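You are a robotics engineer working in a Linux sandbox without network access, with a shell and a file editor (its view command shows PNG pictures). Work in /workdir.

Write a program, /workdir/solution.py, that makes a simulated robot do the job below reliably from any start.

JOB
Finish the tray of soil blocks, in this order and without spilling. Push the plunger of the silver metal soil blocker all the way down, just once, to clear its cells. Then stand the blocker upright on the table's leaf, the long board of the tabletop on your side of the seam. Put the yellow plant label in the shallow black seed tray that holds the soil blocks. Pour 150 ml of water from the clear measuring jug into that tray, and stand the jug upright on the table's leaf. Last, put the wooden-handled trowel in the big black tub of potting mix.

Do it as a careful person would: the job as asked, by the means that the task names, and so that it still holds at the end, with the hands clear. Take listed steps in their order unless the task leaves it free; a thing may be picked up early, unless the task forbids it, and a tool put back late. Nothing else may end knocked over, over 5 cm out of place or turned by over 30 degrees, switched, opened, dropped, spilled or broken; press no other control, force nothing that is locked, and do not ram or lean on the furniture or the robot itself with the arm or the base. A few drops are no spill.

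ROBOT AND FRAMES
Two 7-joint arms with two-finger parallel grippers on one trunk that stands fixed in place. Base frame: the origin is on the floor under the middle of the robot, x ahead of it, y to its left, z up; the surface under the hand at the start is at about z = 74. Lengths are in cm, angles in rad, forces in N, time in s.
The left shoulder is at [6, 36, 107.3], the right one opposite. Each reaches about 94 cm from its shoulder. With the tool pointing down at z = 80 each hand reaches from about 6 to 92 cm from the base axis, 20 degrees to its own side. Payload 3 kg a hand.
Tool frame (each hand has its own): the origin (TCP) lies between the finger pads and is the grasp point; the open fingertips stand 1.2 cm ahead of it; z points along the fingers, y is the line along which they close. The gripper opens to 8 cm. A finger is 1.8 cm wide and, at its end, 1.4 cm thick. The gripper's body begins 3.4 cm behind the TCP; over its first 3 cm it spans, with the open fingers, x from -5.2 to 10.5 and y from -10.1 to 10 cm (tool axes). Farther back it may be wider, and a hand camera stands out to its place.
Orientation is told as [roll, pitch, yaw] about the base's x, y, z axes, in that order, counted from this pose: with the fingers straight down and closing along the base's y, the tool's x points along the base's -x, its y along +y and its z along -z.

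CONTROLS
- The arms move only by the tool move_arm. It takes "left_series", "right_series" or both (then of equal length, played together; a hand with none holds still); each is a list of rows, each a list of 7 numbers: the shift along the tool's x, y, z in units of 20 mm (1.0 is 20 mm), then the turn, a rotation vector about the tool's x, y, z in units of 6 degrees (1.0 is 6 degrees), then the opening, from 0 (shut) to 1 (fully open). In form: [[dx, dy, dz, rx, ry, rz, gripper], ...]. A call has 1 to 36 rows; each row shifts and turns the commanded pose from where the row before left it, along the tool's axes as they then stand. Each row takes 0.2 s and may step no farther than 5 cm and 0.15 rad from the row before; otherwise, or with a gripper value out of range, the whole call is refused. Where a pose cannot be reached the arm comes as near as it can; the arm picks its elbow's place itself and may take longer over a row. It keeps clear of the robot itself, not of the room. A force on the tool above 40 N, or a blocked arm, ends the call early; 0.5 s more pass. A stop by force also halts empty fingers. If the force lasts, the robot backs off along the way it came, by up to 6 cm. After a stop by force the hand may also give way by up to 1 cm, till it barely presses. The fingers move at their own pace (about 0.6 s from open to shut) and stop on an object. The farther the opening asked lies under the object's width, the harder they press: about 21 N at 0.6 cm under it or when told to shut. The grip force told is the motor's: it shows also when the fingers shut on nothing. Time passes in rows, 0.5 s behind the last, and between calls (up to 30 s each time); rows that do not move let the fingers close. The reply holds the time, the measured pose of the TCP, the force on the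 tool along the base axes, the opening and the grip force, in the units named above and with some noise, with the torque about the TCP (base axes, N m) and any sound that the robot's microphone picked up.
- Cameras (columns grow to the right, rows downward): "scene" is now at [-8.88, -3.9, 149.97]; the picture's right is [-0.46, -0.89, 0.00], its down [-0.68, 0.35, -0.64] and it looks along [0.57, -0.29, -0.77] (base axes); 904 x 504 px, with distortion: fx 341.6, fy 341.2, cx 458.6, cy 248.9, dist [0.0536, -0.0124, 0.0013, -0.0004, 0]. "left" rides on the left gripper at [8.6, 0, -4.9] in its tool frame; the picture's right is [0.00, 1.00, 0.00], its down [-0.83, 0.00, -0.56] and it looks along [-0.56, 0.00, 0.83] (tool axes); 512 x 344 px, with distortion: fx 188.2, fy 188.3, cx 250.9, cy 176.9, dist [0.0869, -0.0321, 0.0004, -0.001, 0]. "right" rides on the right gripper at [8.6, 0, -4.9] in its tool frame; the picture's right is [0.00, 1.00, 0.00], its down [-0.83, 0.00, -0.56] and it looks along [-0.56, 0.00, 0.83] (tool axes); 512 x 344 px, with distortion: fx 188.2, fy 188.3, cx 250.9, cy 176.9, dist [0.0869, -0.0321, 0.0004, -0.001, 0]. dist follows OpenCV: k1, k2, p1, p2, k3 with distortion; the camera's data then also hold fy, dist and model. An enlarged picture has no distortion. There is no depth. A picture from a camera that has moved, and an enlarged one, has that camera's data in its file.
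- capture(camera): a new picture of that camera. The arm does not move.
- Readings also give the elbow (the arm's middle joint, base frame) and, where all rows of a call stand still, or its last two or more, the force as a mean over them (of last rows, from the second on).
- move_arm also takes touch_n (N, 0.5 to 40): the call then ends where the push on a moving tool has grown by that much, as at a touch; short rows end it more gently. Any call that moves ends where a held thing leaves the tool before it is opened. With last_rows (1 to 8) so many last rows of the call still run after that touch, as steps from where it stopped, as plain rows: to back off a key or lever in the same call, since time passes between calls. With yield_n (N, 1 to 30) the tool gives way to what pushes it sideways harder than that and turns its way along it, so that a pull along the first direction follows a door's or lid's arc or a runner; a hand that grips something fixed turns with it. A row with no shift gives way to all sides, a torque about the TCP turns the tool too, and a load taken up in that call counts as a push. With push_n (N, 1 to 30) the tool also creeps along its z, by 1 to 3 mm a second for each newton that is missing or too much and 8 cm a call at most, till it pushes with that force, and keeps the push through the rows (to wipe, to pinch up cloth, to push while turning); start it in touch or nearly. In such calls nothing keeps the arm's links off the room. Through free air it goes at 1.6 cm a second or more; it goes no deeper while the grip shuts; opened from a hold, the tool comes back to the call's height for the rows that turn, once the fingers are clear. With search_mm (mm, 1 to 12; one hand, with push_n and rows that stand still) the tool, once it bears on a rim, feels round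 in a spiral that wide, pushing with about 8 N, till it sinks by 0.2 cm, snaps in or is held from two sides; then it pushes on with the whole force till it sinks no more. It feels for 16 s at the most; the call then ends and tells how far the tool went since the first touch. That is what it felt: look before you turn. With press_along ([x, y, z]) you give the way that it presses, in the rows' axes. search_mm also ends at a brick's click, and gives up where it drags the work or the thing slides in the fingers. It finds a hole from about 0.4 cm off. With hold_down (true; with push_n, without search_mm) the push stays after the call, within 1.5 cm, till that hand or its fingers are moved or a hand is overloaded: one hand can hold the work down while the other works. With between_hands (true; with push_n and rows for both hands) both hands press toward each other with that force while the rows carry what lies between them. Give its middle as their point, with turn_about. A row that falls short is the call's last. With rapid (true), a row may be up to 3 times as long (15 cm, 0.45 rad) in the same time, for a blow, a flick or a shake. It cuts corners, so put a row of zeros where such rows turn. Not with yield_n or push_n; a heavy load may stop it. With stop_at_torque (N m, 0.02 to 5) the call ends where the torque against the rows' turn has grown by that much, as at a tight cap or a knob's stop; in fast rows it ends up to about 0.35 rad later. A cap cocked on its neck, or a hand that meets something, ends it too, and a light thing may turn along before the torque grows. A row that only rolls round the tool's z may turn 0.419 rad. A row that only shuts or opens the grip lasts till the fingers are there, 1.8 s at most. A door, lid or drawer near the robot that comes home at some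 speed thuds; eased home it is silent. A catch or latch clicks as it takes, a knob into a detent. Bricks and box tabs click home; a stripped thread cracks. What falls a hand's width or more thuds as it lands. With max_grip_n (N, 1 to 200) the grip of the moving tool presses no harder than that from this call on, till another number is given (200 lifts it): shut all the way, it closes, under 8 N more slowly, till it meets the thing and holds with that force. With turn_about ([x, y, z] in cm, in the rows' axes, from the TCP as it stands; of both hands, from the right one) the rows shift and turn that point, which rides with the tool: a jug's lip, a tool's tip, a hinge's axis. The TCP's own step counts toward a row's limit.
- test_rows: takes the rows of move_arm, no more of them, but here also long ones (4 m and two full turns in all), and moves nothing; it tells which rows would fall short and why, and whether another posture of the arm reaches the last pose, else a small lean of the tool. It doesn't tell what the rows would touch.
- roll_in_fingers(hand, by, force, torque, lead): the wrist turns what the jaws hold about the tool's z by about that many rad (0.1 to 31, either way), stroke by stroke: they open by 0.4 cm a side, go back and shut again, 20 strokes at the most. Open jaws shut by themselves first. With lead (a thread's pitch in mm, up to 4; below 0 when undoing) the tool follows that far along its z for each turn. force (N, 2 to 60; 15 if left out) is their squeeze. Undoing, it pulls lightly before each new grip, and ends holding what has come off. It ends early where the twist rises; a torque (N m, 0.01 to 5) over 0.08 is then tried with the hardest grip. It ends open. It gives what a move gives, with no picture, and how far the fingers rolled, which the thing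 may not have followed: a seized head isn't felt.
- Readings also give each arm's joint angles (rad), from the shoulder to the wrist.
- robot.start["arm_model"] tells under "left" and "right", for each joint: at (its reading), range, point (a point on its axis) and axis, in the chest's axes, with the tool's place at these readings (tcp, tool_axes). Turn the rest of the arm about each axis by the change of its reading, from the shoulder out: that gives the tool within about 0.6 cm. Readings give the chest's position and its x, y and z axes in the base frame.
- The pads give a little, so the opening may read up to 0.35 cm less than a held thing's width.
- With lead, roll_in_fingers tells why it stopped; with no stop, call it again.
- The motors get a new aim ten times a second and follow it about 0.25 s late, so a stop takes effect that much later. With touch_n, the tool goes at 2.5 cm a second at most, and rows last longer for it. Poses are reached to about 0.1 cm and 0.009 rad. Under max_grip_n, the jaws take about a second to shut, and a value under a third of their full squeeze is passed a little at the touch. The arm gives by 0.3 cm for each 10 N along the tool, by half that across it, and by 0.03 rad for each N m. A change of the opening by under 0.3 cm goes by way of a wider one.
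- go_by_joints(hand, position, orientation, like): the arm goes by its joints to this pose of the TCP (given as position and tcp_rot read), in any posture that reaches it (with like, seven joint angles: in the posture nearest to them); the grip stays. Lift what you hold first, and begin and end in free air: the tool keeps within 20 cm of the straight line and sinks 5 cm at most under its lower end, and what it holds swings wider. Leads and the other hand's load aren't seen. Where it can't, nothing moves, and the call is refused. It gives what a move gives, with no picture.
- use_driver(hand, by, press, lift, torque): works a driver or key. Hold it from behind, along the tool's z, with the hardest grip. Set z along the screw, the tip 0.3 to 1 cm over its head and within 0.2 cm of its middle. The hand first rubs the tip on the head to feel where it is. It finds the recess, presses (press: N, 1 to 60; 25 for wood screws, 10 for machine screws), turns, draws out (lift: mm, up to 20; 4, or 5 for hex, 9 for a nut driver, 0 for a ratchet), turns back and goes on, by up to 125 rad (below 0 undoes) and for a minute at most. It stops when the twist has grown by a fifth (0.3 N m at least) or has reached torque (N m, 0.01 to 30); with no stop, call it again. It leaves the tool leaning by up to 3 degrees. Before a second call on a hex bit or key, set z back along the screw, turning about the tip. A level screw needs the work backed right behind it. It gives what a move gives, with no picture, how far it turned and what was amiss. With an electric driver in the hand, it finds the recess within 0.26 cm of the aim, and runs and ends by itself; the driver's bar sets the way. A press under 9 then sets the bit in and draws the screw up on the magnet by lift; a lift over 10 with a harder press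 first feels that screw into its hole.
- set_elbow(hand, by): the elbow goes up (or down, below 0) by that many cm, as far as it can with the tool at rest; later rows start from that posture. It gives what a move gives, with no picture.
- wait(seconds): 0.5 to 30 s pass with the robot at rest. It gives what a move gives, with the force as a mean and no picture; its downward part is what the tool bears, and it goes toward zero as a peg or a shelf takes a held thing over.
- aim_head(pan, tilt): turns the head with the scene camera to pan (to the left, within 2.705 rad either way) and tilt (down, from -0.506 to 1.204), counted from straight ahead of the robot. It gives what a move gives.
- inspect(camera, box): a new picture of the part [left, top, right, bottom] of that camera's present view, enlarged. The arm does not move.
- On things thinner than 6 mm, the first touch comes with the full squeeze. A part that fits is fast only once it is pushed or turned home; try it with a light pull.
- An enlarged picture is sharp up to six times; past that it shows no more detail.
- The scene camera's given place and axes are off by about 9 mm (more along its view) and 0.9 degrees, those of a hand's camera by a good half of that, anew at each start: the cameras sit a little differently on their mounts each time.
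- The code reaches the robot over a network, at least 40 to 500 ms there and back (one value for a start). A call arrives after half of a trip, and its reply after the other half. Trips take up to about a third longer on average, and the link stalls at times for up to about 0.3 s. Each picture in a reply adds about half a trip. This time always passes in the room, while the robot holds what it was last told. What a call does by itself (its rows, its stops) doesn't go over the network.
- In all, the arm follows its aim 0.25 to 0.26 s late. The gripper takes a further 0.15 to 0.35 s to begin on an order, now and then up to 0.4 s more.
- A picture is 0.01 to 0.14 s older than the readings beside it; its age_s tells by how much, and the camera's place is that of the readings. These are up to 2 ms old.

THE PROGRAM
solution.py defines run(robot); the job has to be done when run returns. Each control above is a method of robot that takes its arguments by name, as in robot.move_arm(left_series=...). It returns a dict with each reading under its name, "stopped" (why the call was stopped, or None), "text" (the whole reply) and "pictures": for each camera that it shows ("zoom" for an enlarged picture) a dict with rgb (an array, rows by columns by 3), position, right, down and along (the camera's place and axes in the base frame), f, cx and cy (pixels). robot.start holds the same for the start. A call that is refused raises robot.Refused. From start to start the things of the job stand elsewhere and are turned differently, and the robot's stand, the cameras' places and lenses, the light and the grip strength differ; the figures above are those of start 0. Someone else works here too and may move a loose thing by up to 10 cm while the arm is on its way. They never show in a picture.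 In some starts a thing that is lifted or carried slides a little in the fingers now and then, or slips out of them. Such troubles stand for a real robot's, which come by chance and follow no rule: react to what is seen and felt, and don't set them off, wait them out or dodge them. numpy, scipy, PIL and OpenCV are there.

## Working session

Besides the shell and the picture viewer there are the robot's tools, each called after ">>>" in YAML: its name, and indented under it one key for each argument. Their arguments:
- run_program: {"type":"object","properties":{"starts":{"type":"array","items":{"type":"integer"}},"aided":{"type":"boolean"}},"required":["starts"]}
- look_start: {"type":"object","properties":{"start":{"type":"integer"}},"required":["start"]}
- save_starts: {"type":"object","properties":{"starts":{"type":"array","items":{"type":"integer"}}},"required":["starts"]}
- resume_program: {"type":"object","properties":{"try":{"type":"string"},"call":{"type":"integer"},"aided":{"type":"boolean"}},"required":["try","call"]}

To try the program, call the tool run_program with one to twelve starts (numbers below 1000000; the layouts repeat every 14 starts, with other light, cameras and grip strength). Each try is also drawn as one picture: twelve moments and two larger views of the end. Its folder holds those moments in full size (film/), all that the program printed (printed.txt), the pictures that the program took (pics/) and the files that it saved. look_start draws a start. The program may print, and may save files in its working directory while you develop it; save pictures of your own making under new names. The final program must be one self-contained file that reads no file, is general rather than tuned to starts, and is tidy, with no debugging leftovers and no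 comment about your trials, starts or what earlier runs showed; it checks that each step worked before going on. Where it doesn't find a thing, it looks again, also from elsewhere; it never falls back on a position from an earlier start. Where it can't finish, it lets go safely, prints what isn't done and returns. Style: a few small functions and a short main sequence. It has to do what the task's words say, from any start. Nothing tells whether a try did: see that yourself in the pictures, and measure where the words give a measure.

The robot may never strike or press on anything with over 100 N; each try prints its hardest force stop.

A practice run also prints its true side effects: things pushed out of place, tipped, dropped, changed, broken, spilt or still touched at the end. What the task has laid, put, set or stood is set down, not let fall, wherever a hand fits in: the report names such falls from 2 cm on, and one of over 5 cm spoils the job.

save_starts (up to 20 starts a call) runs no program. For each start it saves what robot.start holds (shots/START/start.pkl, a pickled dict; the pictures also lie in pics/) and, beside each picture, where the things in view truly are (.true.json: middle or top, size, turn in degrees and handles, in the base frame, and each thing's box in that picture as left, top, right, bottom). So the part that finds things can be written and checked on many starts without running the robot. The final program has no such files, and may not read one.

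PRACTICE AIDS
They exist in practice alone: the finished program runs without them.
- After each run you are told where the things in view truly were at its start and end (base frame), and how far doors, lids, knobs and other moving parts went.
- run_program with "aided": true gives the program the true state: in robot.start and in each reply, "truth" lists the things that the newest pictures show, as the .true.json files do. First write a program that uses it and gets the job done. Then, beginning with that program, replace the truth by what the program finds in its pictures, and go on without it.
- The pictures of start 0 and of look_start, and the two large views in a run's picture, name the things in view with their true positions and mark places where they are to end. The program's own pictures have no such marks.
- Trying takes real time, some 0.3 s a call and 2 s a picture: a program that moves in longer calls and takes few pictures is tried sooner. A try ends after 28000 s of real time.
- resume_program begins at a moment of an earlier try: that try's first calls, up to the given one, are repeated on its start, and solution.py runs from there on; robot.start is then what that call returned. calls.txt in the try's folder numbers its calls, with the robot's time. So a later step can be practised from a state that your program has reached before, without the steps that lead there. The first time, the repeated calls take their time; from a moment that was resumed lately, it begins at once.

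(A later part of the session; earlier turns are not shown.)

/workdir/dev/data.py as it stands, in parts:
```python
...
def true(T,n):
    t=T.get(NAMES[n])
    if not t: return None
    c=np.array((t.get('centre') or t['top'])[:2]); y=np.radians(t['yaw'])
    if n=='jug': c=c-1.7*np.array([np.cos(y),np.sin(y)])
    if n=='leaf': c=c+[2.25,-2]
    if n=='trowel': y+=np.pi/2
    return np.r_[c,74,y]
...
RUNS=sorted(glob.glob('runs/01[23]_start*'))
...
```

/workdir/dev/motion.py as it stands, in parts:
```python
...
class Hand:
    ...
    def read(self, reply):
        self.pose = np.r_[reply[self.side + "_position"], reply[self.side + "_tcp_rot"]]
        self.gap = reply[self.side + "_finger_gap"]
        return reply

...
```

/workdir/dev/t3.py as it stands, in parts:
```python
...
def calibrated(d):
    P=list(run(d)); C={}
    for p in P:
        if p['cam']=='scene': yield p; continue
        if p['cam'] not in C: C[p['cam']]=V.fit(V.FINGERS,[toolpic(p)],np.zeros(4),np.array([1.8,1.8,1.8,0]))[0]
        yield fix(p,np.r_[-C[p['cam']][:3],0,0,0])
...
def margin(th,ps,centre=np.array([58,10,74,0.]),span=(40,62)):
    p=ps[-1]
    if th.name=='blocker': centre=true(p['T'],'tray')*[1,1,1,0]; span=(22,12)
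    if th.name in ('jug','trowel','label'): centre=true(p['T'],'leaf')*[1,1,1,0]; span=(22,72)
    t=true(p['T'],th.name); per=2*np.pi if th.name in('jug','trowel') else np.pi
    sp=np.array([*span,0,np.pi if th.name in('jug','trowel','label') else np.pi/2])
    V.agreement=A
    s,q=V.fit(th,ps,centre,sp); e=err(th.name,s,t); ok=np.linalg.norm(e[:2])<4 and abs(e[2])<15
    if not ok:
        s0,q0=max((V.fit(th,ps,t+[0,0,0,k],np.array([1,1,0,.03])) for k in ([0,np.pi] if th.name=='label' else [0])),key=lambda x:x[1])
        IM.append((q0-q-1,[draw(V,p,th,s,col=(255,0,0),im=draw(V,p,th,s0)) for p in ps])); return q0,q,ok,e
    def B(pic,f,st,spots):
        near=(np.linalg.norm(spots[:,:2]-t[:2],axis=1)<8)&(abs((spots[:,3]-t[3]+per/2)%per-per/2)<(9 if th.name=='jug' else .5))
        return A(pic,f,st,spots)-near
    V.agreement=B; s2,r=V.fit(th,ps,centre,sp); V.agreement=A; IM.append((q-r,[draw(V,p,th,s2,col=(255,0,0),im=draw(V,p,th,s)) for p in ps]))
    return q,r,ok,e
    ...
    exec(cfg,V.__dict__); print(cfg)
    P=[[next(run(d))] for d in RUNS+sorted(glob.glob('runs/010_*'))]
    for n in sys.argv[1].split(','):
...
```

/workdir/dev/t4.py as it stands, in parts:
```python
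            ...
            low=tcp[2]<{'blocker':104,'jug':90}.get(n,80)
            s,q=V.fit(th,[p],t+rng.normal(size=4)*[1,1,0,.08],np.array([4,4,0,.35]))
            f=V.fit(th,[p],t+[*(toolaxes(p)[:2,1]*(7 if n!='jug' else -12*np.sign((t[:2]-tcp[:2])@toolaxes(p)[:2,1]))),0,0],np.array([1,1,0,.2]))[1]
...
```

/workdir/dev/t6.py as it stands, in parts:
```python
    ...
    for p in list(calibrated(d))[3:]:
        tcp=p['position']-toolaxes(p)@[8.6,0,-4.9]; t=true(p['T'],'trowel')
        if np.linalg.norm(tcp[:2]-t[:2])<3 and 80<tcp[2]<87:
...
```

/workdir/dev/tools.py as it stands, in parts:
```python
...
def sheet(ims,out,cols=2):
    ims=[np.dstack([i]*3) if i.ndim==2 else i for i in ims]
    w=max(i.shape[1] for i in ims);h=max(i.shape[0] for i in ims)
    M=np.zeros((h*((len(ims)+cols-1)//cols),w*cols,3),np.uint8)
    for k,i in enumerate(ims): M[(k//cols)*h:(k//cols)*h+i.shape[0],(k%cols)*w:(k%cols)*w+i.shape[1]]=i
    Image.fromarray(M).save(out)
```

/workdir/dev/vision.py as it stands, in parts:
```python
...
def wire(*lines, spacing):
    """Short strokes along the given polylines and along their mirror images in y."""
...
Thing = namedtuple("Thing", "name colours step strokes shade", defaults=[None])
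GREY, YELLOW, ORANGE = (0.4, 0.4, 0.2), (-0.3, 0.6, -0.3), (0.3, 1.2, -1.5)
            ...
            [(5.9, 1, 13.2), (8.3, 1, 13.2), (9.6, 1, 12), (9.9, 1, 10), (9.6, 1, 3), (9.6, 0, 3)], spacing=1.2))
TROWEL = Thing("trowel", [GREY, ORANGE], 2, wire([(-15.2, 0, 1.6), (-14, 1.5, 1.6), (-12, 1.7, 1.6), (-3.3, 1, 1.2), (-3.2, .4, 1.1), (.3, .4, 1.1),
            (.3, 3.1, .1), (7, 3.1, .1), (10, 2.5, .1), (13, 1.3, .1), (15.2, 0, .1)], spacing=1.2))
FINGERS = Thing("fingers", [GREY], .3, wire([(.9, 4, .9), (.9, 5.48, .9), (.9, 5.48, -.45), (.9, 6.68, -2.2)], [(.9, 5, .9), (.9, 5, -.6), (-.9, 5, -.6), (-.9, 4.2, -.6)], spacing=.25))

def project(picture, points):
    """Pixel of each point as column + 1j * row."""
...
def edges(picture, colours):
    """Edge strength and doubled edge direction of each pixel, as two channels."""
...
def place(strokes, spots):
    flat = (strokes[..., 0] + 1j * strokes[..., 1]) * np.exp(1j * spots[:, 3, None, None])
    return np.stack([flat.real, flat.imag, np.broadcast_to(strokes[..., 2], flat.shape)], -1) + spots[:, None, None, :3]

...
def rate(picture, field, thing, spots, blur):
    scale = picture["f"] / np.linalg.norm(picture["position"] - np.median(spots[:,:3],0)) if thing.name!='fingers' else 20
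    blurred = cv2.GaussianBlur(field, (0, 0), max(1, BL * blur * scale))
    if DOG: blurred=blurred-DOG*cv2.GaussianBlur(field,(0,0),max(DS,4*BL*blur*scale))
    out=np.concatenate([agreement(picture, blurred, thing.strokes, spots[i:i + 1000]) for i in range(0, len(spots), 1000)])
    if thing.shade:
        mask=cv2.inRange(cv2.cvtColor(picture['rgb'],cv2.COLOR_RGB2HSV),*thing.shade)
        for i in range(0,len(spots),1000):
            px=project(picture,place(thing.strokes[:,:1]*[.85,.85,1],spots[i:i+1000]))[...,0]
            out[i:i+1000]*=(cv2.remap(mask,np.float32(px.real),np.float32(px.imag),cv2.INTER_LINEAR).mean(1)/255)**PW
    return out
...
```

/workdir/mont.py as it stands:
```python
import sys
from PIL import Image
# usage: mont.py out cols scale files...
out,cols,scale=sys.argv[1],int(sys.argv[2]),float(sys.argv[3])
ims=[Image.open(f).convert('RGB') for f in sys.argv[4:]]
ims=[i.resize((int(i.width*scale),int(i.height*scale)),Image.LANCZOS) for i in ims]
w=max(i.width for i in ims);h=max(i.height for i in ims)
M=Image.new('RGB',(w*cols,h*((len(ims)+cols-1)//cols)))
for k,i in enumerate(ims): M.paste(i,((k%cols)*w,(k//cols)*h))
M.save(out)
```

View /workdir/v/a.png

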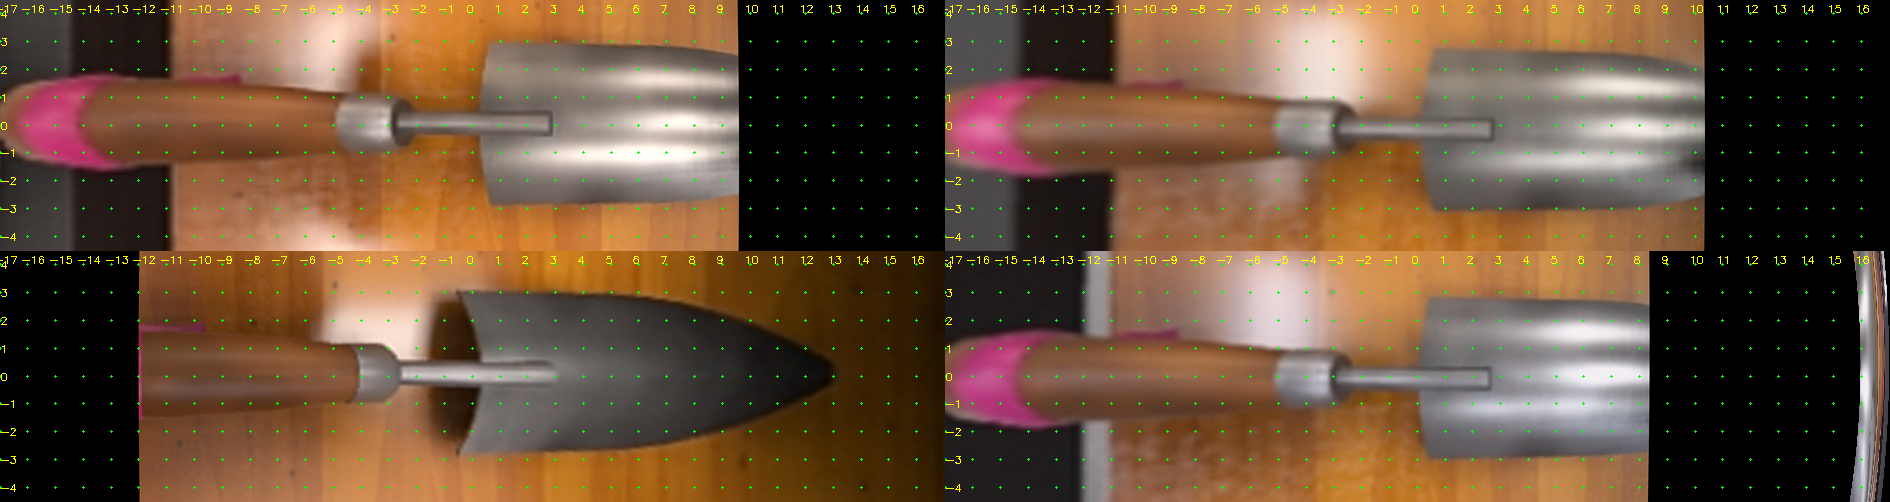

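```bash
cd /workdir && python3 - <<'E'
s=open('dev/vision.py').read()
a=s.index('TROWEL ='); b=s.index('FINGERS =')
s=s[:a]+'''TROWEL = Thing("trowel", [GREY, ORANGE], 2, np.vstack([wire([(-15.2, 0, 1.6), (-14, 1.5, 1.6), (-12, 1.7, 1.6), (-2.7, 1, 1.8)], [(-2.7, .4, 1.9), (2.8, .4, 1.9)],
            [(.2, 3.1, .1), (7, 3.1, .1), (10, 2.5, .1), (13, 1.3, .1), (15.2, 0, .1)], spacing=1.2),
            wire([(.2,.4,1.7),(.2,2,1.1),(.2,3.1,.1)],[(-2.7,.4,1.8),(-2.7,1,1.8)],[(-4.35,0,2.7),(-4.35,.8,2.4)],spacing=.4)]))
'''+s[b:]
open('dev/vision.py','w').write(s)
s=open('dev/t3.py').read()
s=s.replace("    t=true(p['T'],th.name); per","    if th.name in ('tray','tub'): centre=true(p['T'],'leaf')*[1,1,1,0]+[43,1,0,0]; span=(12,60)\n    if th.name=='leaf': centre=np.array([40,20,74,0.]); span=(18,36)\n    if os.environ.get('WIDE') and th.name in ('jug','trowel','label'): centre=centre+[25,0,0,0]; span=(47,72)\n    t=true(p['T'],th.name); per")
s=s.replace("else np.pi/2])","else np.pi/2 if th.name=='blocker' else .4])")
open('dev/t3.py','w').write(s)
s=open('dev/t4.py').read()
s=s.replace("np.array([4,4,0,.35])","np.array([11,11,0,np.pi])")
open('dev/t4.py','w').write(s)
E
(python3 dev/t3.py leaf,tray,tub,blocker 'DOG=.5;BAL=.5;PW=0' 'DOG=.5;BAL=.5;PW=1' > /tmp/a.txt &
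python3 dev/t4.py blocker,label,jug,trowel 'DOG=0;BAL=0' 'DOG=.5;BAL=.5' > /tmp/b.txt; wait); cat /tmp/a.txt /tmp/b.txt
```

```text
DOG=.5;BAL=.5;PW=0
  leaf     ok 18 true 0.38..0.53 false 0.33..0.40 minmargin 0.02 bias [-0.3  -0.11 -0.27] max [3.16 3.03 1.41] 0.4s
  tray     ok 16 true 0.40..0.58 false 0.35..0.49 minmargin -0.04 bias [ 0.1  -0.84 -0.14] max [3.36 2.72 1.34] 0.3s
  tub      ok 18 true 0.28..0.42 false 0.23..0.29 minmargin 0.03 bias [ 0.53 -0.41 -0.28] max [3.63 2.94 2.11] 0.4s
  blocker  ok 17 true 0.33..0.53 false 0.32..0.43 minmargin -0.01 bias [-0.07 -0.38 -0.  ] max [3.61 1.88 2.35] 0.4s
DOG=.5;BAL=.5;PW=1
  leaf     ok 16 true 0.24..0.44 false 0.23..0.29 minmargin 0.00 bias [-0.12 -0.29 -0.73] max [3.25 2.94 4.99] 0.4s
  tray     ok 16 true 0.40..0.58 false 0.31..0.50 minmargin -0.00 bias [ 0.31 -0.67 -0.27] max [3.36 2.72 1.63] 0.3s
  tub      ok 18 true 0.28..0.42 false 0.20..0.26 minmargin 0.06 bias [ 0.53 -0.41 -0.28] max [3.63 2.94 2.11] 0.4s
  blocker  ok 17 true 0.33..0.53 false 0.32..0.43 minmargin -0.01 bias [-0.07 -0.38 -0.  ] max [3.61 1.88 2.35] 0.4s
DOG=0;BAL=0
  blocker  0 n=14 bias [ 0.18 -0.   -0.19] sd [0.14 0.09 0.24] max [0.46 0.19 0.68] q 0.74..0.78 none<0.57 30
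  blocker  1 n=14 bias [ 0.19 -0.04 -0.1 ] sd [0.25 0.05 0.29] max [0.99 0.12 0.67] q 0.67..0.75 none<0.47 35
  jug      0 n=14 bias [ 0.15  0.06 -5.62] sd [ 0.17  0.12 21.61] max [ 0.46  0.28 82.92] q 0.54..0.61 none<0.28 29
  jug      1 n=14 bias [-0.17 -0.   -0.74] sd [ 0.16  0.19 28.31] max [ 0.4   0.35 76.79] q 0.34..0.42 none<0.24 29
  label    0 n=14 bias [ 0.02  0.01 -0.17] sd [0.17 0.07 0.4 ] max [0.27 0.16 0.77] q 0.78..0.88 none<0.15 30
  label    1 n=14 bias [ 0.03 -0.01 -0.22] sd [0.09 0.03 0.5 ] max [0.2  0.06 1.17] q 0.48..0.85 none<0.11 29
  trowel   0 n=14 bias [-0.1  -0.01 -0.48] sd [0.22 0.11 0.6 ] max [0.48 0.2  1.39] q 0.54..0.66 none<0.25 37
  trowel   1 n=6 bias [-4.37 -1.66 -6.57] sd [ 3.62  2.94 81.32] max [  9.52   8.   127.13] q 0.29..0.36 none<0.14 34
DOG=.5;BAL=.5
  blocker  0 n=14 bias [ 0.18 -0.01 -0.15] sd [0.14 0.09 0.28] max [0.39 0.17 0.71] q 0.48..0.52 none<0.36 30
  blocker  1 n=14 bias [ 0.12 -0.03 -0.06] sd [0.12 0.04 0.32] max [0.32 0.12 0.74] q 0.42..0.53 none<0.34 39
  jug      0 n=14 bias [0.15 0.05 0.26] sd [0.16 0.11 2.98] max [0.43 0.26 6.63] q 0.42..0.47 none<0.21 34
  jug      1 n=14 bias [-0.11 -0.07  0.11] sd [ 0.18  0.3  29.27] max [ 0.4   0.83 76.84] q 0.25..0.31 none<0.17 29
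  label    0 n=14 bias [ 0.01  0.01 -0.18] sd [0.17 0.07 0.45] max [0.28 0.17 0.9 ] q 0.71..0.79 none<0.12 30
  label    1 n=14 bias [ 0.05 -0.01 -0.24] sd [0.1  0.04 0.36] max [0.18 0.09 0.87] q 0.40..0.76 none<0.11 29
  trowel   0 n=14 bias [-0.09 -0.02 -0.6 ] sd [0.21 0.11 0.66] max [0.47 0.22 1.34] q 0.46..0.55 none<0.22 32
  trowel   1 n=6 bias [ -6.1    0.46 -13.47] sd [ 4.21  1.65 82.87] max [10.29  3.03 95.76] q 0.24..0.30 none<0.13 32
```

View /workdir/v/t3_leaf.png

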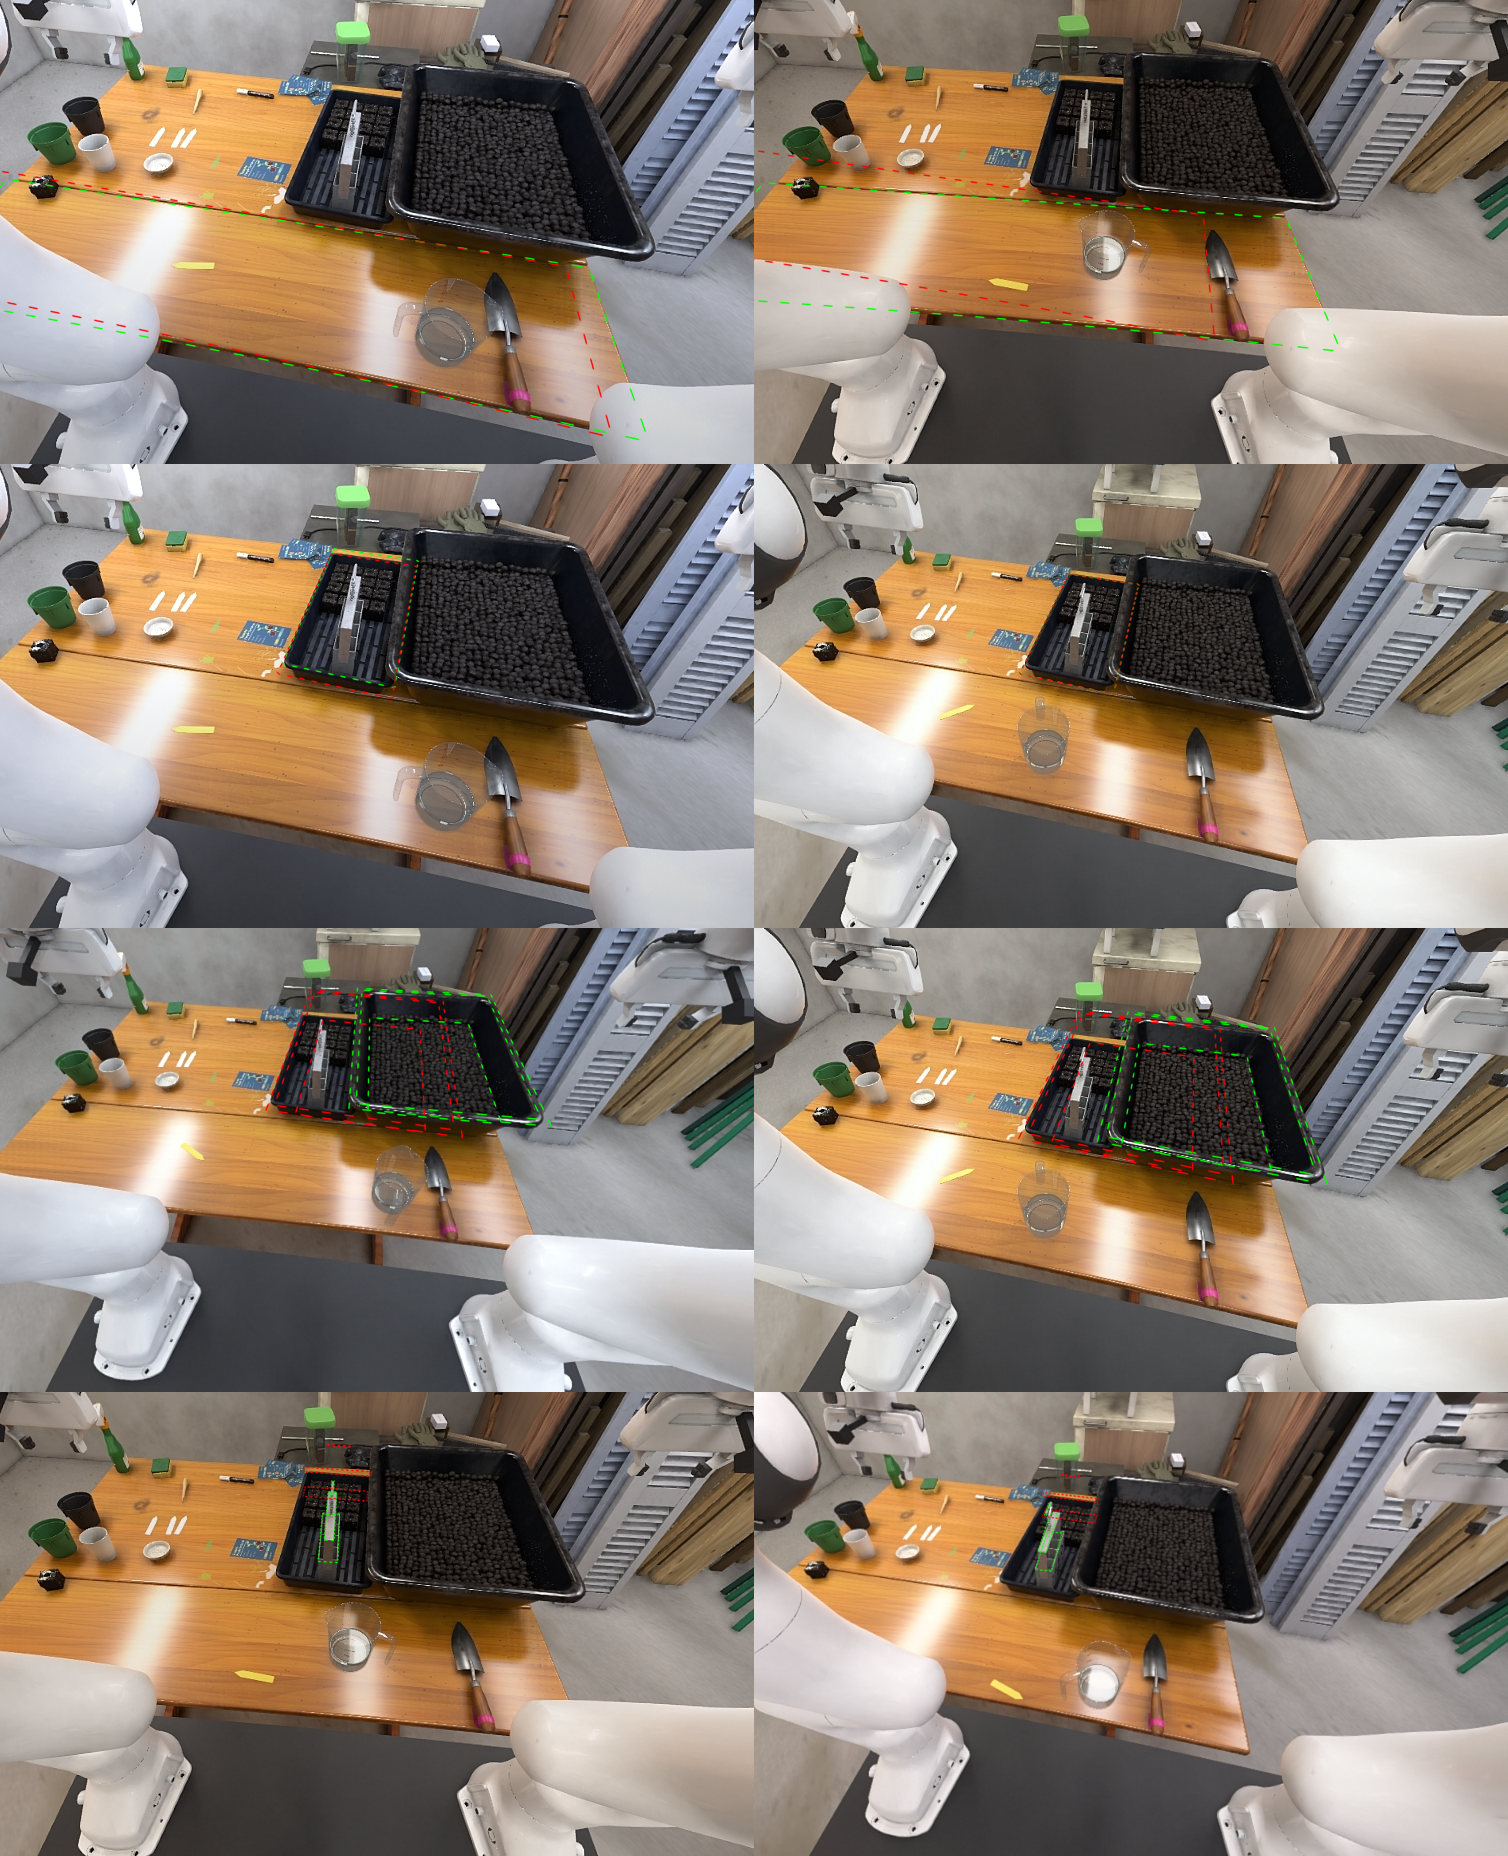

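```bash
cd /workdir && B='DOG=.5;BAL=.5;PW=0;G=np.array(GREY);T=lambda n,c,s,*w:Thing(n,c,s,np.vstack(w))'
(python3 dev/t3.py tub "$B;TUB=T('tub',[G],3,wire(half_box(66.7,50.7,15),spacing=4))" "TUB=T('tub',[G*.3],3,wire(half_box(66.7,50.7,15),spacing=4))" "TUB=T('tub',[G*.5],3,wire(half_box(66.7,50.7,14.6),half_box(62,46,15.3),spacing=4))" "TUB=T('tub',[G],3,wire(half_box(66.7,50.7,14.6),half_box(62,46,15.3),spacing=4))" "TUB=T('tub',[G*.5],3,wire(half_box(66.7,50.7,14.6),half_box(52.6,38.2,7),spacing=4))" > /tmp/a.txt 
python3 dev/t3.py leaf "$B;LEAF=T('leaf',[G*.3],3,wire(half_box(34.7,148.5,0),spacing=5))" "LEAF=T('leaf',[G*.3,np.array(ORANGE)*.2],3,wire(half_box(34.7,148.5,0),spacing=5))"  "LEAF=T('leaf',[G*.5,np.array(ORANGE)*.2],3,wire(half_box(34.7,148.5,0),[(-17,74.25,0),(17,74.25,0)],spacing=5))" >> /tmp/a.txt ) &
(python3 dev/t3.py blocker "$B;BLOCKER=BLOCKER._replace(colours=[(0,0,1)])" "BLOCKER=BLOCKER._replace(colours=[(0,0,.4)])" "BLOCKER=BLOCKER._replace(colours=[(0,0,.2)])" > /tmp/b.txt
python3 dev/t3.py tray "$B;TRAY=T('tray',[G*.4],3,wire(half_box(54.3,27.4,6.4),spacing=3))" "TRAY=T('tray',[G],3,wire(half_box(54.3,27.4,6.4),[(-25.5,0,0),(-25.5,11,0)],spacing=3))" "TRAY=T('tray',[G*.5],3,wire(half_box(54.3,27.4,6.4),[(-25.5,0,0),(-25.5,11,0)],spacing=3))" "TRAY=T('tray',[G],3,wire(half_box(54.3,27.4,6.2),half_box(50.5,23.5,.3)[:2],spacing=2))"  >> /tmp/b.txt); wait; cat /tmp/a.txt /tmp/b.txt
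```

```text
DOG=.5;BAL=.5;PW=0;G=np.array(GREY);T=lambda n,c,s,*w:Thing(n,c,s,np.vstack(w));TUB=T('tub',[G],3,wire(half_box(66.7,50.7,15),spacing=4))
  tub      ok 13 true 0.30..0.48 false 0.30..0.47 minmargin -0.05 bias [ 0.97 -0.51 -1.16] max [3.82 1.62 2.83] 0.2s
TUB=T('tub',[G*.3],3,wire(half_box(66.7,50.7,15),spacing=4))
  tub      ok 10 true 0.20..0.34 false 0.23..0.34 minmargin -0.05 bias [ 1.33 -0.39 -0.85] max [3.82 1.62 1.62] 0.2s
TUB=T('tub',[G*.5],3,wire(half_box(66.7,50.7,14.6),half_box(62,46,15.3),spacing=4))
  tub      ok 18 true 0.25..0.37 false 0.20..0.24 minmargin 0.01 bias [ 0.19 -0.42 -0.62] max [3.59 3.22 1.87] 0.4s
TUB=T('tub',[G],3,wire(half_box(66.7,50.7,14.6),half_box(62,46,15.3),spacing=4))
  tub      ok 17 true 0.29..0.44 false 0.24..0.36 minmargin -0.00 bias [ 0.15 -0.79 -0.57] max [3.59 3.69 1.62] 0.4s
TUB=T('tub',[G*.5],3,wire(half_box(66.7,50.7,14.6),half_box(52.6,38.2,7),spacing=4))
  tub      ok 13 true 0.25..0.37 false 0.24..0.35 minmargin -0.01 bias [ 1.5  -0.44 -0.64] max [3.91 2.   2.83] 0.3s
DOG=.5;BAL=.5;PW=0;G=np.array(GREY);T=lambda n,c,s,*w:Thing(n,c,s,np.vstack(w));LEAF=T('leaf',[G*.3],3,wire(half_box(34.7,148.5,0),spacing=5))
  leaf     ok 16 true 0.24..0.32 false 0.22..0.28 minmargin -0.02 bias [-0.02  0.2  -0.05] max [3.28 2.28 0.98] 0.3s
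LEAF=T('leaf',[G*.3,np.array(ORANGE)*.2],3,wire(half_box(34.7,148.5,0),spacing=5))
  leaf     ok 18 true 0.28..0.41 false 0.25..0.29 minmargin 0.01 bias [-0.06 -0.03 -0.22] max [3.   2.75 1.41] 0.3s
LEAF=T('leaf',[G*.5,np.array(ORANGE)*.2],3,wire(half_box(34.7,148.5,0),[(-17,74.25,0),(17,74.25,0)],spacing=5))
  leaf     ok 18 true 0.29..0.45 false 0.25..0.33 minmargin 0.00 bias [-0.05 -0.21 -0.25] max [2.91 2.66 1.3 ] 0.4s
DOG=.5;BAL=.5;PW=0;G=np.array(GREY);T=lambda n,c,s,*w:Thing(n,c,s,np.vstack(w));BLOCKER=BLOCKER._replace(colours=[(0,0,1)])
  blocker  ok 18 true 0.34..0.53 false 0.30..0.38 minmargin 0.04 bias [-0.18 -0.32  0.11] max [3.61 1.83 2.35] 0.4s
BLOCKER=BLOCKER._replace(colours=[(0,0,.4)])
  blocker  ok 18 true 0.31..0.50 false 0.24..0.32 minmargin 0.05 bias [-0.18 -0.34  0.15] max [3.61 1.88 2.35] 0.4s
BLOCKER=BLOCKER._replace(colours=[(0,0,.2)])
  blocker  ok 18 true 0.26..0.45 false 0.17..0.27 minmargin 0.07 bias [-0.19 -0.35  0.04] max [3.66 1.83 1.17] 0.4s
DOG=.5;BAL=.5;PW=0;G=np.array(GREY);T=lambda n,c,s,*w:Thing(n,c,s,np.vstack(w));TRAY=T('tray',[G*.4],3,wire(half_box(54.3,27.4,6.4),spacing=3))
  tray     ok 12 true 0.35..0.48 false 0.28..0.44 minmargin -0.05 bias [-0.03 -1.09 -0.25] max [3.3  2.44 1.34] 0.2s
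TRAY=T('tray',[G],3,wire(half_box(54.3,27.4,6.4),[(-25.5,0,0),(-25.5,11,0)],spacing=3))
  tray     ok 16 true 0.42..0.58 false 0.31..0.53 minmargin -0.09 bias [ 0.15 -0.92 -0.15] max [2.64 2.72 1.04] 0.2s
TRAY=T('tray',[G*.5],3,wire(half_box(54.3,27.4,6.4),[(-25.5,0,0),(-25.5,11,0)],spacing=3))
  tray     ok 16 true 0.37..0.51 false 0.26..0.47 minmargin -0.09 bias [ 0.21 -0.87 -0.27] max [2.64 2.53 1.34] 0.2s
TRAY=T('tray',[G],3,wire(half_box(54.3,27.4,6.2),half_box(50.5,23.5,.3)[:2],spacing=2))
  tray     ok 18 true 0.42..0.59 false 0.32..0.43 minmargin 0.06 bias [ 0.31 -0.72  0.27] max [3.45 2.62 1.63] 0.3s
```

```bash
cd /workdir && cat > dev/t7.py <<'E'
from t3 import *
V.DOG=0
OUT=[]
P=[]
for d in RUNS+sorted(glob.glob('runs/010_*')):
    P+=[p for p in calibrated(d) if p['cam']!='scene' and p['position'][2]>95]
print(len(P))
for n,L,W,H in (('tray',30,16,9),('tub',36,28,18)):
    for ax,lim,oth in ((0,L,W*.6),(1,W,L*.7)):
        u=np.arange(-lim,lim,.15); z=np.arange(H,-1,-.15); S=np.zeros((len(z),len(u))); N=S+1e-3
        for p in P:
            t=true(p['T'],n); t[3]=(t[3]+np.pi/4)%(np.pi/2)-np.pi/4
            if np.linalg.norm(p['position'][:2]-t[:2])>62: continue
            f=V.edges(p,[V.GREY]); f=f-cv2.GaussianBlur(f,(0,0),5)
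            for o in np.linspace(-oth,oth,5):
                st=np.zeros((len(z),len(u),2,3)); st[...,ax]=u[None,:,None]; st[...,2]=z[:,None,None]; st[...,1-ax]=[o,o+.3]
                px=V.project(p,V.place(st.reshape(-1,2,3),t[None])).reshape(len(z),len(u),2)
                m=px[...,0]; w=np.angle(px[...,1]-m); s=cv2.remap(f,np.float32(m.real),np.float32(m.imag),1)
                ok=(m.real>0)&(m.real<512)&(m.imag>0)&(m.imag<300)
                S+=ok*(s[...,0]*np.cos(2*w)+s[...,1]*np.sin(2*w)); N=N+ok
        k=3 if n=='tub' else 3.6
        im=cv2.resize(np.uint8(np.clip(S/(N+10)*700,0,255)),None,fx=k,fy=k); im=np.dstack([im]*3)
        for x in range(-lim,lim,2):
            cv2.putText(im,str(x),(int((x+lim)/.15*k)-8,10),0,.35,(255,255,0))
            for zz in range(0,H,2): cv2.circle(im,(int((x+lim)/.15*k),int((H-zz)/.15*k)),1,(0,255,0),-1)
        OUT.append(im)
sheet(OUT,'v/a.png',1)
E
time python3 dev/t7.py; python3 mont.py v/b.png 2 1 runs/010_start0/pics/008_zoom.png runs/010_start6/pics/008_zoom.png
```

```text
192
real	0m30.396s
user	0m28.512s
sys	0m1.992s
```

View /workdir/v/a.png

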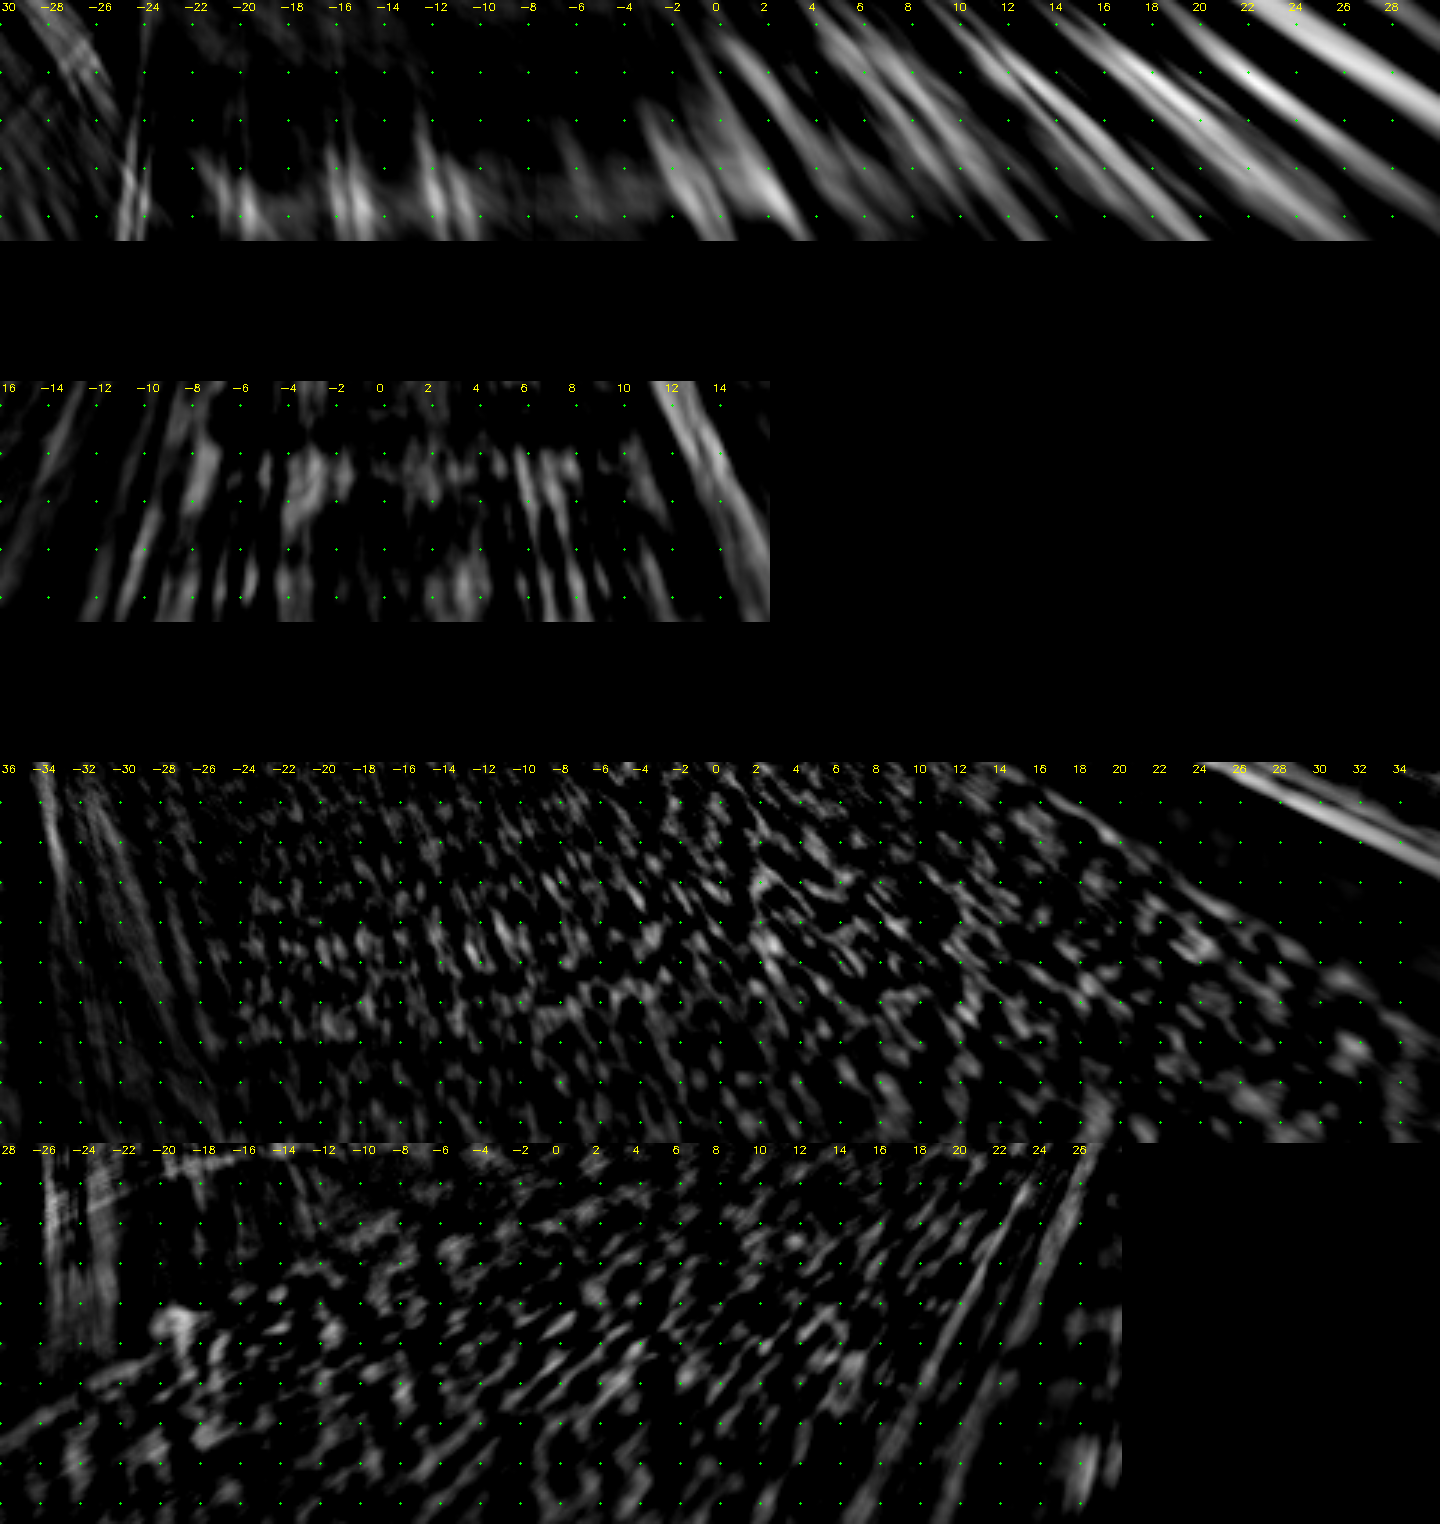

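```bash
cd /workdir && B='DOG=.5;BAL=.5;PW=0;G=np.array(GREY);T=lambda n,c,s,*w:Thing(n,c,s,np.vstack(w))'
(python3 dev/t3.py tub "$B;TUB=T('tub',[G],3,wire(half_box(66.7,50.7,14.5),half_box(62,46.4,15.5),half_box(52.6,38.2,8),spacing=4))" "TUB=T('tub',[G*.5],3,wire(half_box(66.7,50.7,14.5),half_box(62,46.4,15.5),half_box(52.6,38.2,8),spacing=4))" "TUB=T('tub',[(0,0,.6)],3,wire(half_box(66.7,50.7,14.5),half_box(62,46.4,15.5),half_box(52.6,38.2,8),spacing=4))" "TUB=T('tub',[(0,0,.6)],3,wire(half_box(66.7,50.7,14.5),half_box(62,46.4,15.5),spacing=4))"  > /tmp/a.txt 
WIDE=1 python3 dev/t3.py label,jug,trowel "$B" >> /tmp/a.txt ) &
(python3 dev/t3.py tray "$B;TRAY=T('tray',[G],3,wire(half_box(54.3,27.4,6.2),half_box(49,23.5,.3)[:2],spacing=2))" "TRAY=T('tray',[G],3,wire(half_box(54.3,27.4,6.2),half_box(49.6,23,.3)[:2],[(2.3,0,.5),(2.3,10,.5)],spacing=2))" "TRAY=T('tray',[G*.5],3,wire(half_box(54.3,27.4,6.2),half_box(49.6,23,.3)[:2],[(2.3,0,.5),(2.3,10,.5)],spacing=2))" "TRAY=T('tray',[G],3,wire(half_box(54.3,27.4,6.2),[(-25,0,.3),(-25,11.5,.3),(2.3,11.5,.3),(2.3,0,.3)],spacing=2))"  > /tmp/b.txt; python3 dev/t3.py label,jug,trowel "$B" >> /tmp/b.txt;  python3 dev/t4.py blocker "$B;BLOCKER=BLOCKER._replace(colours=[(0,0,.3)])" >> /tmp/b.txt); wait; cat /tmp/a.txt /tmp/b.txt
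```

```text
DOG=.5;BAL=.5;PW=0;G=np.array(GREY);T=lambda n,c,s,*w:Thing(n,c,s,np.vstack(w));TUB=T('tub',[G],3,wire(half_box(66.7,50.7,14.5),half_box(62,46.4,15.5),half_box(52.6,38.2,8),spacing=4))
  tub      ok 17 true 0.27..0.41 false 0.23..0.28 minmargin -0.01 bias [ 0.09 -0.58 -0.64] max [3.96 2.56 1.87] 0.5s
TUB=T('tub',[G*.5],3,wire(half_box(66.7,50.7,14.5),half_box(62,46.4,15.5),half_box(52.6,38.2,8),spacing=4))
  tub      ok 17 true 0.24..0.35 false 0.18..0.25 minmargin -0.00 bias [ 0.33 -0.44 -0.89] max [3.59 3.34 1.87] 0.5s
TUB=T('tub',[(0,0,.6)],3,wire(half_box(66.7,50.7,14.5),half_box(62,46.4,15.5),half_box(52.6,38.2,8),spacing=4))
  tub      ok 18 true 0.25..0.35 false 0.20..0.25 minmargin 0.01 bias [-0.14 -0.56 -0.58] max [3.87 2.66 1.87] 0.5s
TUB=T('tub',[(0,0,.6)],3,wire(half_box(66.7,50.7,14.5),half_box(62,46.4,15.5),spacing=4))
  tub      ok 16 true 0.27..0.35 false 0.22..0.30 minmargin -0.00 bias [ 0.51 -0.5  -0.54] max [3.35 2.56 1.62] 0.4s
DOG=.5;BAL=.5;PW=0;G=np.array(GREY);T=lambda n,c,s,*w:Thing(n,c,s,np.vstack(w))
  label    ok 18 true 0.58..0.71 false 0.24..0.33 minmargin 0.30 bias [ 0.02 -0.57 -0.03] max [3.15 2.48 1.47] 0.7s
  jug      ok 17 true 0.45..0.56 false 0.27..0.45 minmargin -0.01 bias [ 0.27 -0.46 -0.78] max [ 2.94  2.24 14.51] 4.0s
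  trowel   ok 10 true 0.43..0.54 false 0.35..0.40 minmargin 0.06 bias [ 0.36 -0.49  0.69] max [2.84 2.55 2.16] 1.8s
DOG=.5;BAL=.5;PW=0;G=np.array(GREY);T=lambda n,c,s,*w:Thing(n,c,s,np.vstack(w));TRAY=T('tray',[G],3,wire(half_box(54.3,27.4,6.2),half_box(49,23.5,.3)[:2],spacing=2))
  tray     ok 17 true 0.38..0.57 false 0.33..0.48 minmargin -0.03 bias [ 0.07 -0.68  0.44] max [3.39 2.72 1.63] 0.3s
TRAY=T('tray',[G],3,wire(half_box(54.3,27.4,6.2),half_box(49.6,23,.3)[:2],[(2.3,0,.5),(2.3,10,.5)],spacing=2))
  tray     ok 17 true 0.29..0.52 false 0.30..0.38 minmargin -0.06 bias [ 0.05 -0.68  0.35] max [3.36 2.62 1.63] 0.3s
TRAY=T('tray',[G*.5],3,wire(half_box(54.3,27.4,6.2),half_box(49.6,23,.3)[:2],[(2.3,0,.5),(2.3,10,.5)],spacing=2))
  tray     ok 17 true 0.27..0.46 false 0.25..0.34 minmargin -0.06 bias [ 0.03 -0.61  0.11] max [3.36 2.34 1.33] 0.3s
TRAY=T('tray',[G],3,wire(half_box(54.3,27.4,6.2),[(-25,0,.3),(-25,11.5,.3),(2.3,11.5,.3),(2.3,0,.3)],spacing=2))
  tray     ok 18 true 0.32..0.46 false 0.25..0.35 minmargin 0.02 bias [ 0.25 -0.83  0.62] max [3.45 2.62 1.63] 0.4s
DOG=.5;BAL=.5;PW=0;G=np.array(GREY);T=lambda n,c,s,*w:Thing(n,c,s,np.vstack(w))
  label    ok 18 true 0.58..0.71 false 0.22..0.25 minmargin 0.34 bias [ 0.01 -0.57  0.15] max [3.12 2.48 1.5 ] 0.4s
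  jug      ok 17 true 0.45..0.56 false 0.23..0.45 minmargin -0.01 bias [ 0.26 -0.45 -0.78] max [ 2.93  2.24 14.91] 2.1s
  trowel   ok 14 true 0.43..0.54 false 0.30..0.38 minmargin 0.07 bias [ 0.47 -0.72  0.41] max [2.84 2.55 2.16] 1.0s
DOG=.5;BAL=.5;PW=0;G=np.array(GREY);T=lambda n,c,s,*w:Thing(n,c,s,np.vstack(w));BLOCKER=BLOCKER._replace(colours=[(0,0,.3)])
  blocker  0 n=14 bias [ 0.21  0.   -0.2 ] sd [0.14 0.09 0.26] max [0.43 0.19 0.68] q 0.44..0.49 none<0.21 30
  blocker  1 n=14 bias [ 0.16 -0.03 -0.14] sd [0.12 0.04 0.28] max [0.34 0.1  0.67] q 0.39..0.48 none<0.24 39
```

```bash
cd /workdir && sed -i 's/max(1, BL \* blur \* scale)/max(MB, BL * blur * scale)/; s/^PW=1/PW=1;MB=1/' dev/vision.py && B="DOG=.5;BAL=.5;PW=0;G=np.array(GREY);T=lambda n,c,s,*w:Thing(n,c,s,np.vstack(w));TRAY=T('tray',[G],3,wire(half_box(54.3,27.4,6.2),half_box(50.5,23.5,.3)[:2],spacing=2))"
(python3 dev/t3.py tub,tray,leaf "$B;MB=1.8" "MB=1;NORM=2" "MB=1.5;NORM=2;DOG=.8" | cut -c1-150 > /tmp/a.txt  ) &
(python3 dev/t3.py trowel "$B;BL=.5" "BL=.35;TROWEL=TROWEL._replace(step=1.5)" "TROWEL=TROWEL._replace(colours=[G*.5,np.array(ORANGE)*.3])" "TROWEL=TROWEL._replace(colours=[G*.3,np.array([.3,0,-.3])])" "TROWEL=TROWEL._replace(step=2)" | cut -c1-150 > /tmp/b.txt; python3 dev/t4.py trowel "$B;TROWEL=TROWEL._replace(step=1.5,colours=[G*.3,np.array([.3,0,-.3])])" | cut -c1-150 >> /tmp/b.txt); wait; cat /tmp/a.txt /tmp/b.txt
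```

```text
DOG=.5;BAL=.5;PW=0;G=np.array(GREY);T=lambda n,c,s,*w:Thing(n,c,s,np.vstack(w));TRAY=T('tray',[G],3,wire(half_box(54.3,27.4,6.2),half_box(50.5,23.5,.3
  tub      ok 18 true 0.24..0.35 false 0.20..0.23 minmargin 0.03 bias [ 0.52 -0.37 -0.34] max [3.72 2.84 1.87] 0.5s
  tray     ok 18 true 0.34..0.50 false 0.28..0.37 minmargin 0.03 bias [ 0.28 -0.74  0.22] max [3.54 2.62 1.33] 0.3s
  leaf     ok 18 true 0.34..0.48 false 0.30..0.37 minmargin 0.02 bias [-0.22 -0.11 -0.43] max [3.09 2.84 1.3 ] 0.4s
MB=1;NORM=2
  tub      ok 18 true 0.29..0.46 false 0.24..0.29 minmargin 0.04 bias [ 0.72 -0.47 -0.27] max [3.63 2.94 2.24] 0.5s
  tray     ok 17 true 0.47..0.66 false 0.33..0.57 minmargin -0.10 bias [ 0.15 -0.65  0.05] max [2.83 2.25 0.75] 0.4s
  leaf     ok 18 true 0.40..0.56 false 0.35..0.43 minmargin 0.03 bias [-0.34 -0.06 -0.09] max [3.25 2.75 1.63] 0.4s
MB=1.5;NORM=2;DOG=.8
  tub      ok 18 true 0.19..0.32 false 0.16..0.20 minmargin 0.01 bias [ 0.69 -0.43 -0.31] max [3.72 2.94 2.11] 0.5s
  tray     ok 17 true 0.31..0.47 false 0.24..0.41 minmargin -0.05 bias [ 0.15 -0.69 -0.03] max [2.92 2.34 1.04] 0.3s
  leaf     ok 18 true 0.28..0.41 false 0.25..0.30 minmargin 0.02 bias [-0.19 -0.07 -0.39] max [3.19 2.75 1.41] 0.4s
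DOG=.5;BAL=.5;PW=0;G=np.array(GREY);T=lambda n,c,s,*w:Thing(n,c,s,np.vstack(w));TRAY=T('tray',[G],3,wire(half_box(54.3,27.4,6.2),half_box(50.5,23.5,.3
  trowel   ok 13 true 0.43..0.54 false 0.30..0.38 minmargin 0.07 bias [ 0.39 -0.78  0.39] max [2.84 2.55 2.16] 1.1s
BL=.35;TROWEL=TROWEL._replace(step=1.5)
  trowel   ok 18 true 0.43..0.54 false 0.30..0.38 minmargin 0.07 bias [ 0.38 -0.64  0.39] max [2.79 2.57 2.16] 2.4s
TROWEL=TROWEL._replace(colours=[G*.5,np.array(ORANGE)*.3])
  trowel   ok 18 true 0.40..0.48 false 0.26..0.32 minmargin 0.10 bias [ 0.43 -0.7   0.93] max [2.88 2.75 2.16] 2.1s
TROWEL=TROWEL._replace(colours=[G*.3,np.array([.3,0,-.3])])
  trowel   ok 18 true 0.37..0.46 false 0.25..0.32 minmargin 0.08 bias [ 0.39 -0.68  0.68] max [2.88 2.75 1.89] 2.1s
TROWEL=TROWEL._replace(step=2)
  trowel   ok 16 true 0.37..0.46 false 0.25..0.32 minmargin 0.08 bias [ 0.38 -0.7   0.59] max [2.84 2.74 1.8 ] 1.1s
DOG=.5;BAL=.5;PW=0;G=np.array(GREY);T=lambda n,c,s,*w:Thing(n,c,s,np.vstack(w));TRAY=T('tray',[G],3,wire(half_box(54.3,27.4,6.2),half_box(50.5,23.5,.3
  trowel   0 n=14 bias [-0.1  -0.01 -0.32] sd [0.2  0.11 0.4 ] max [0.4  0.18 1.09] q 0.38..0.48 none<0.13 32
  trowel   1 n=6 bias [-7.01 -0.84 14.42] sd [ 3.99  1.38 80.64] max [10.25  2.35 96.06] q 0.15..0.23 none<0.10 32
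```

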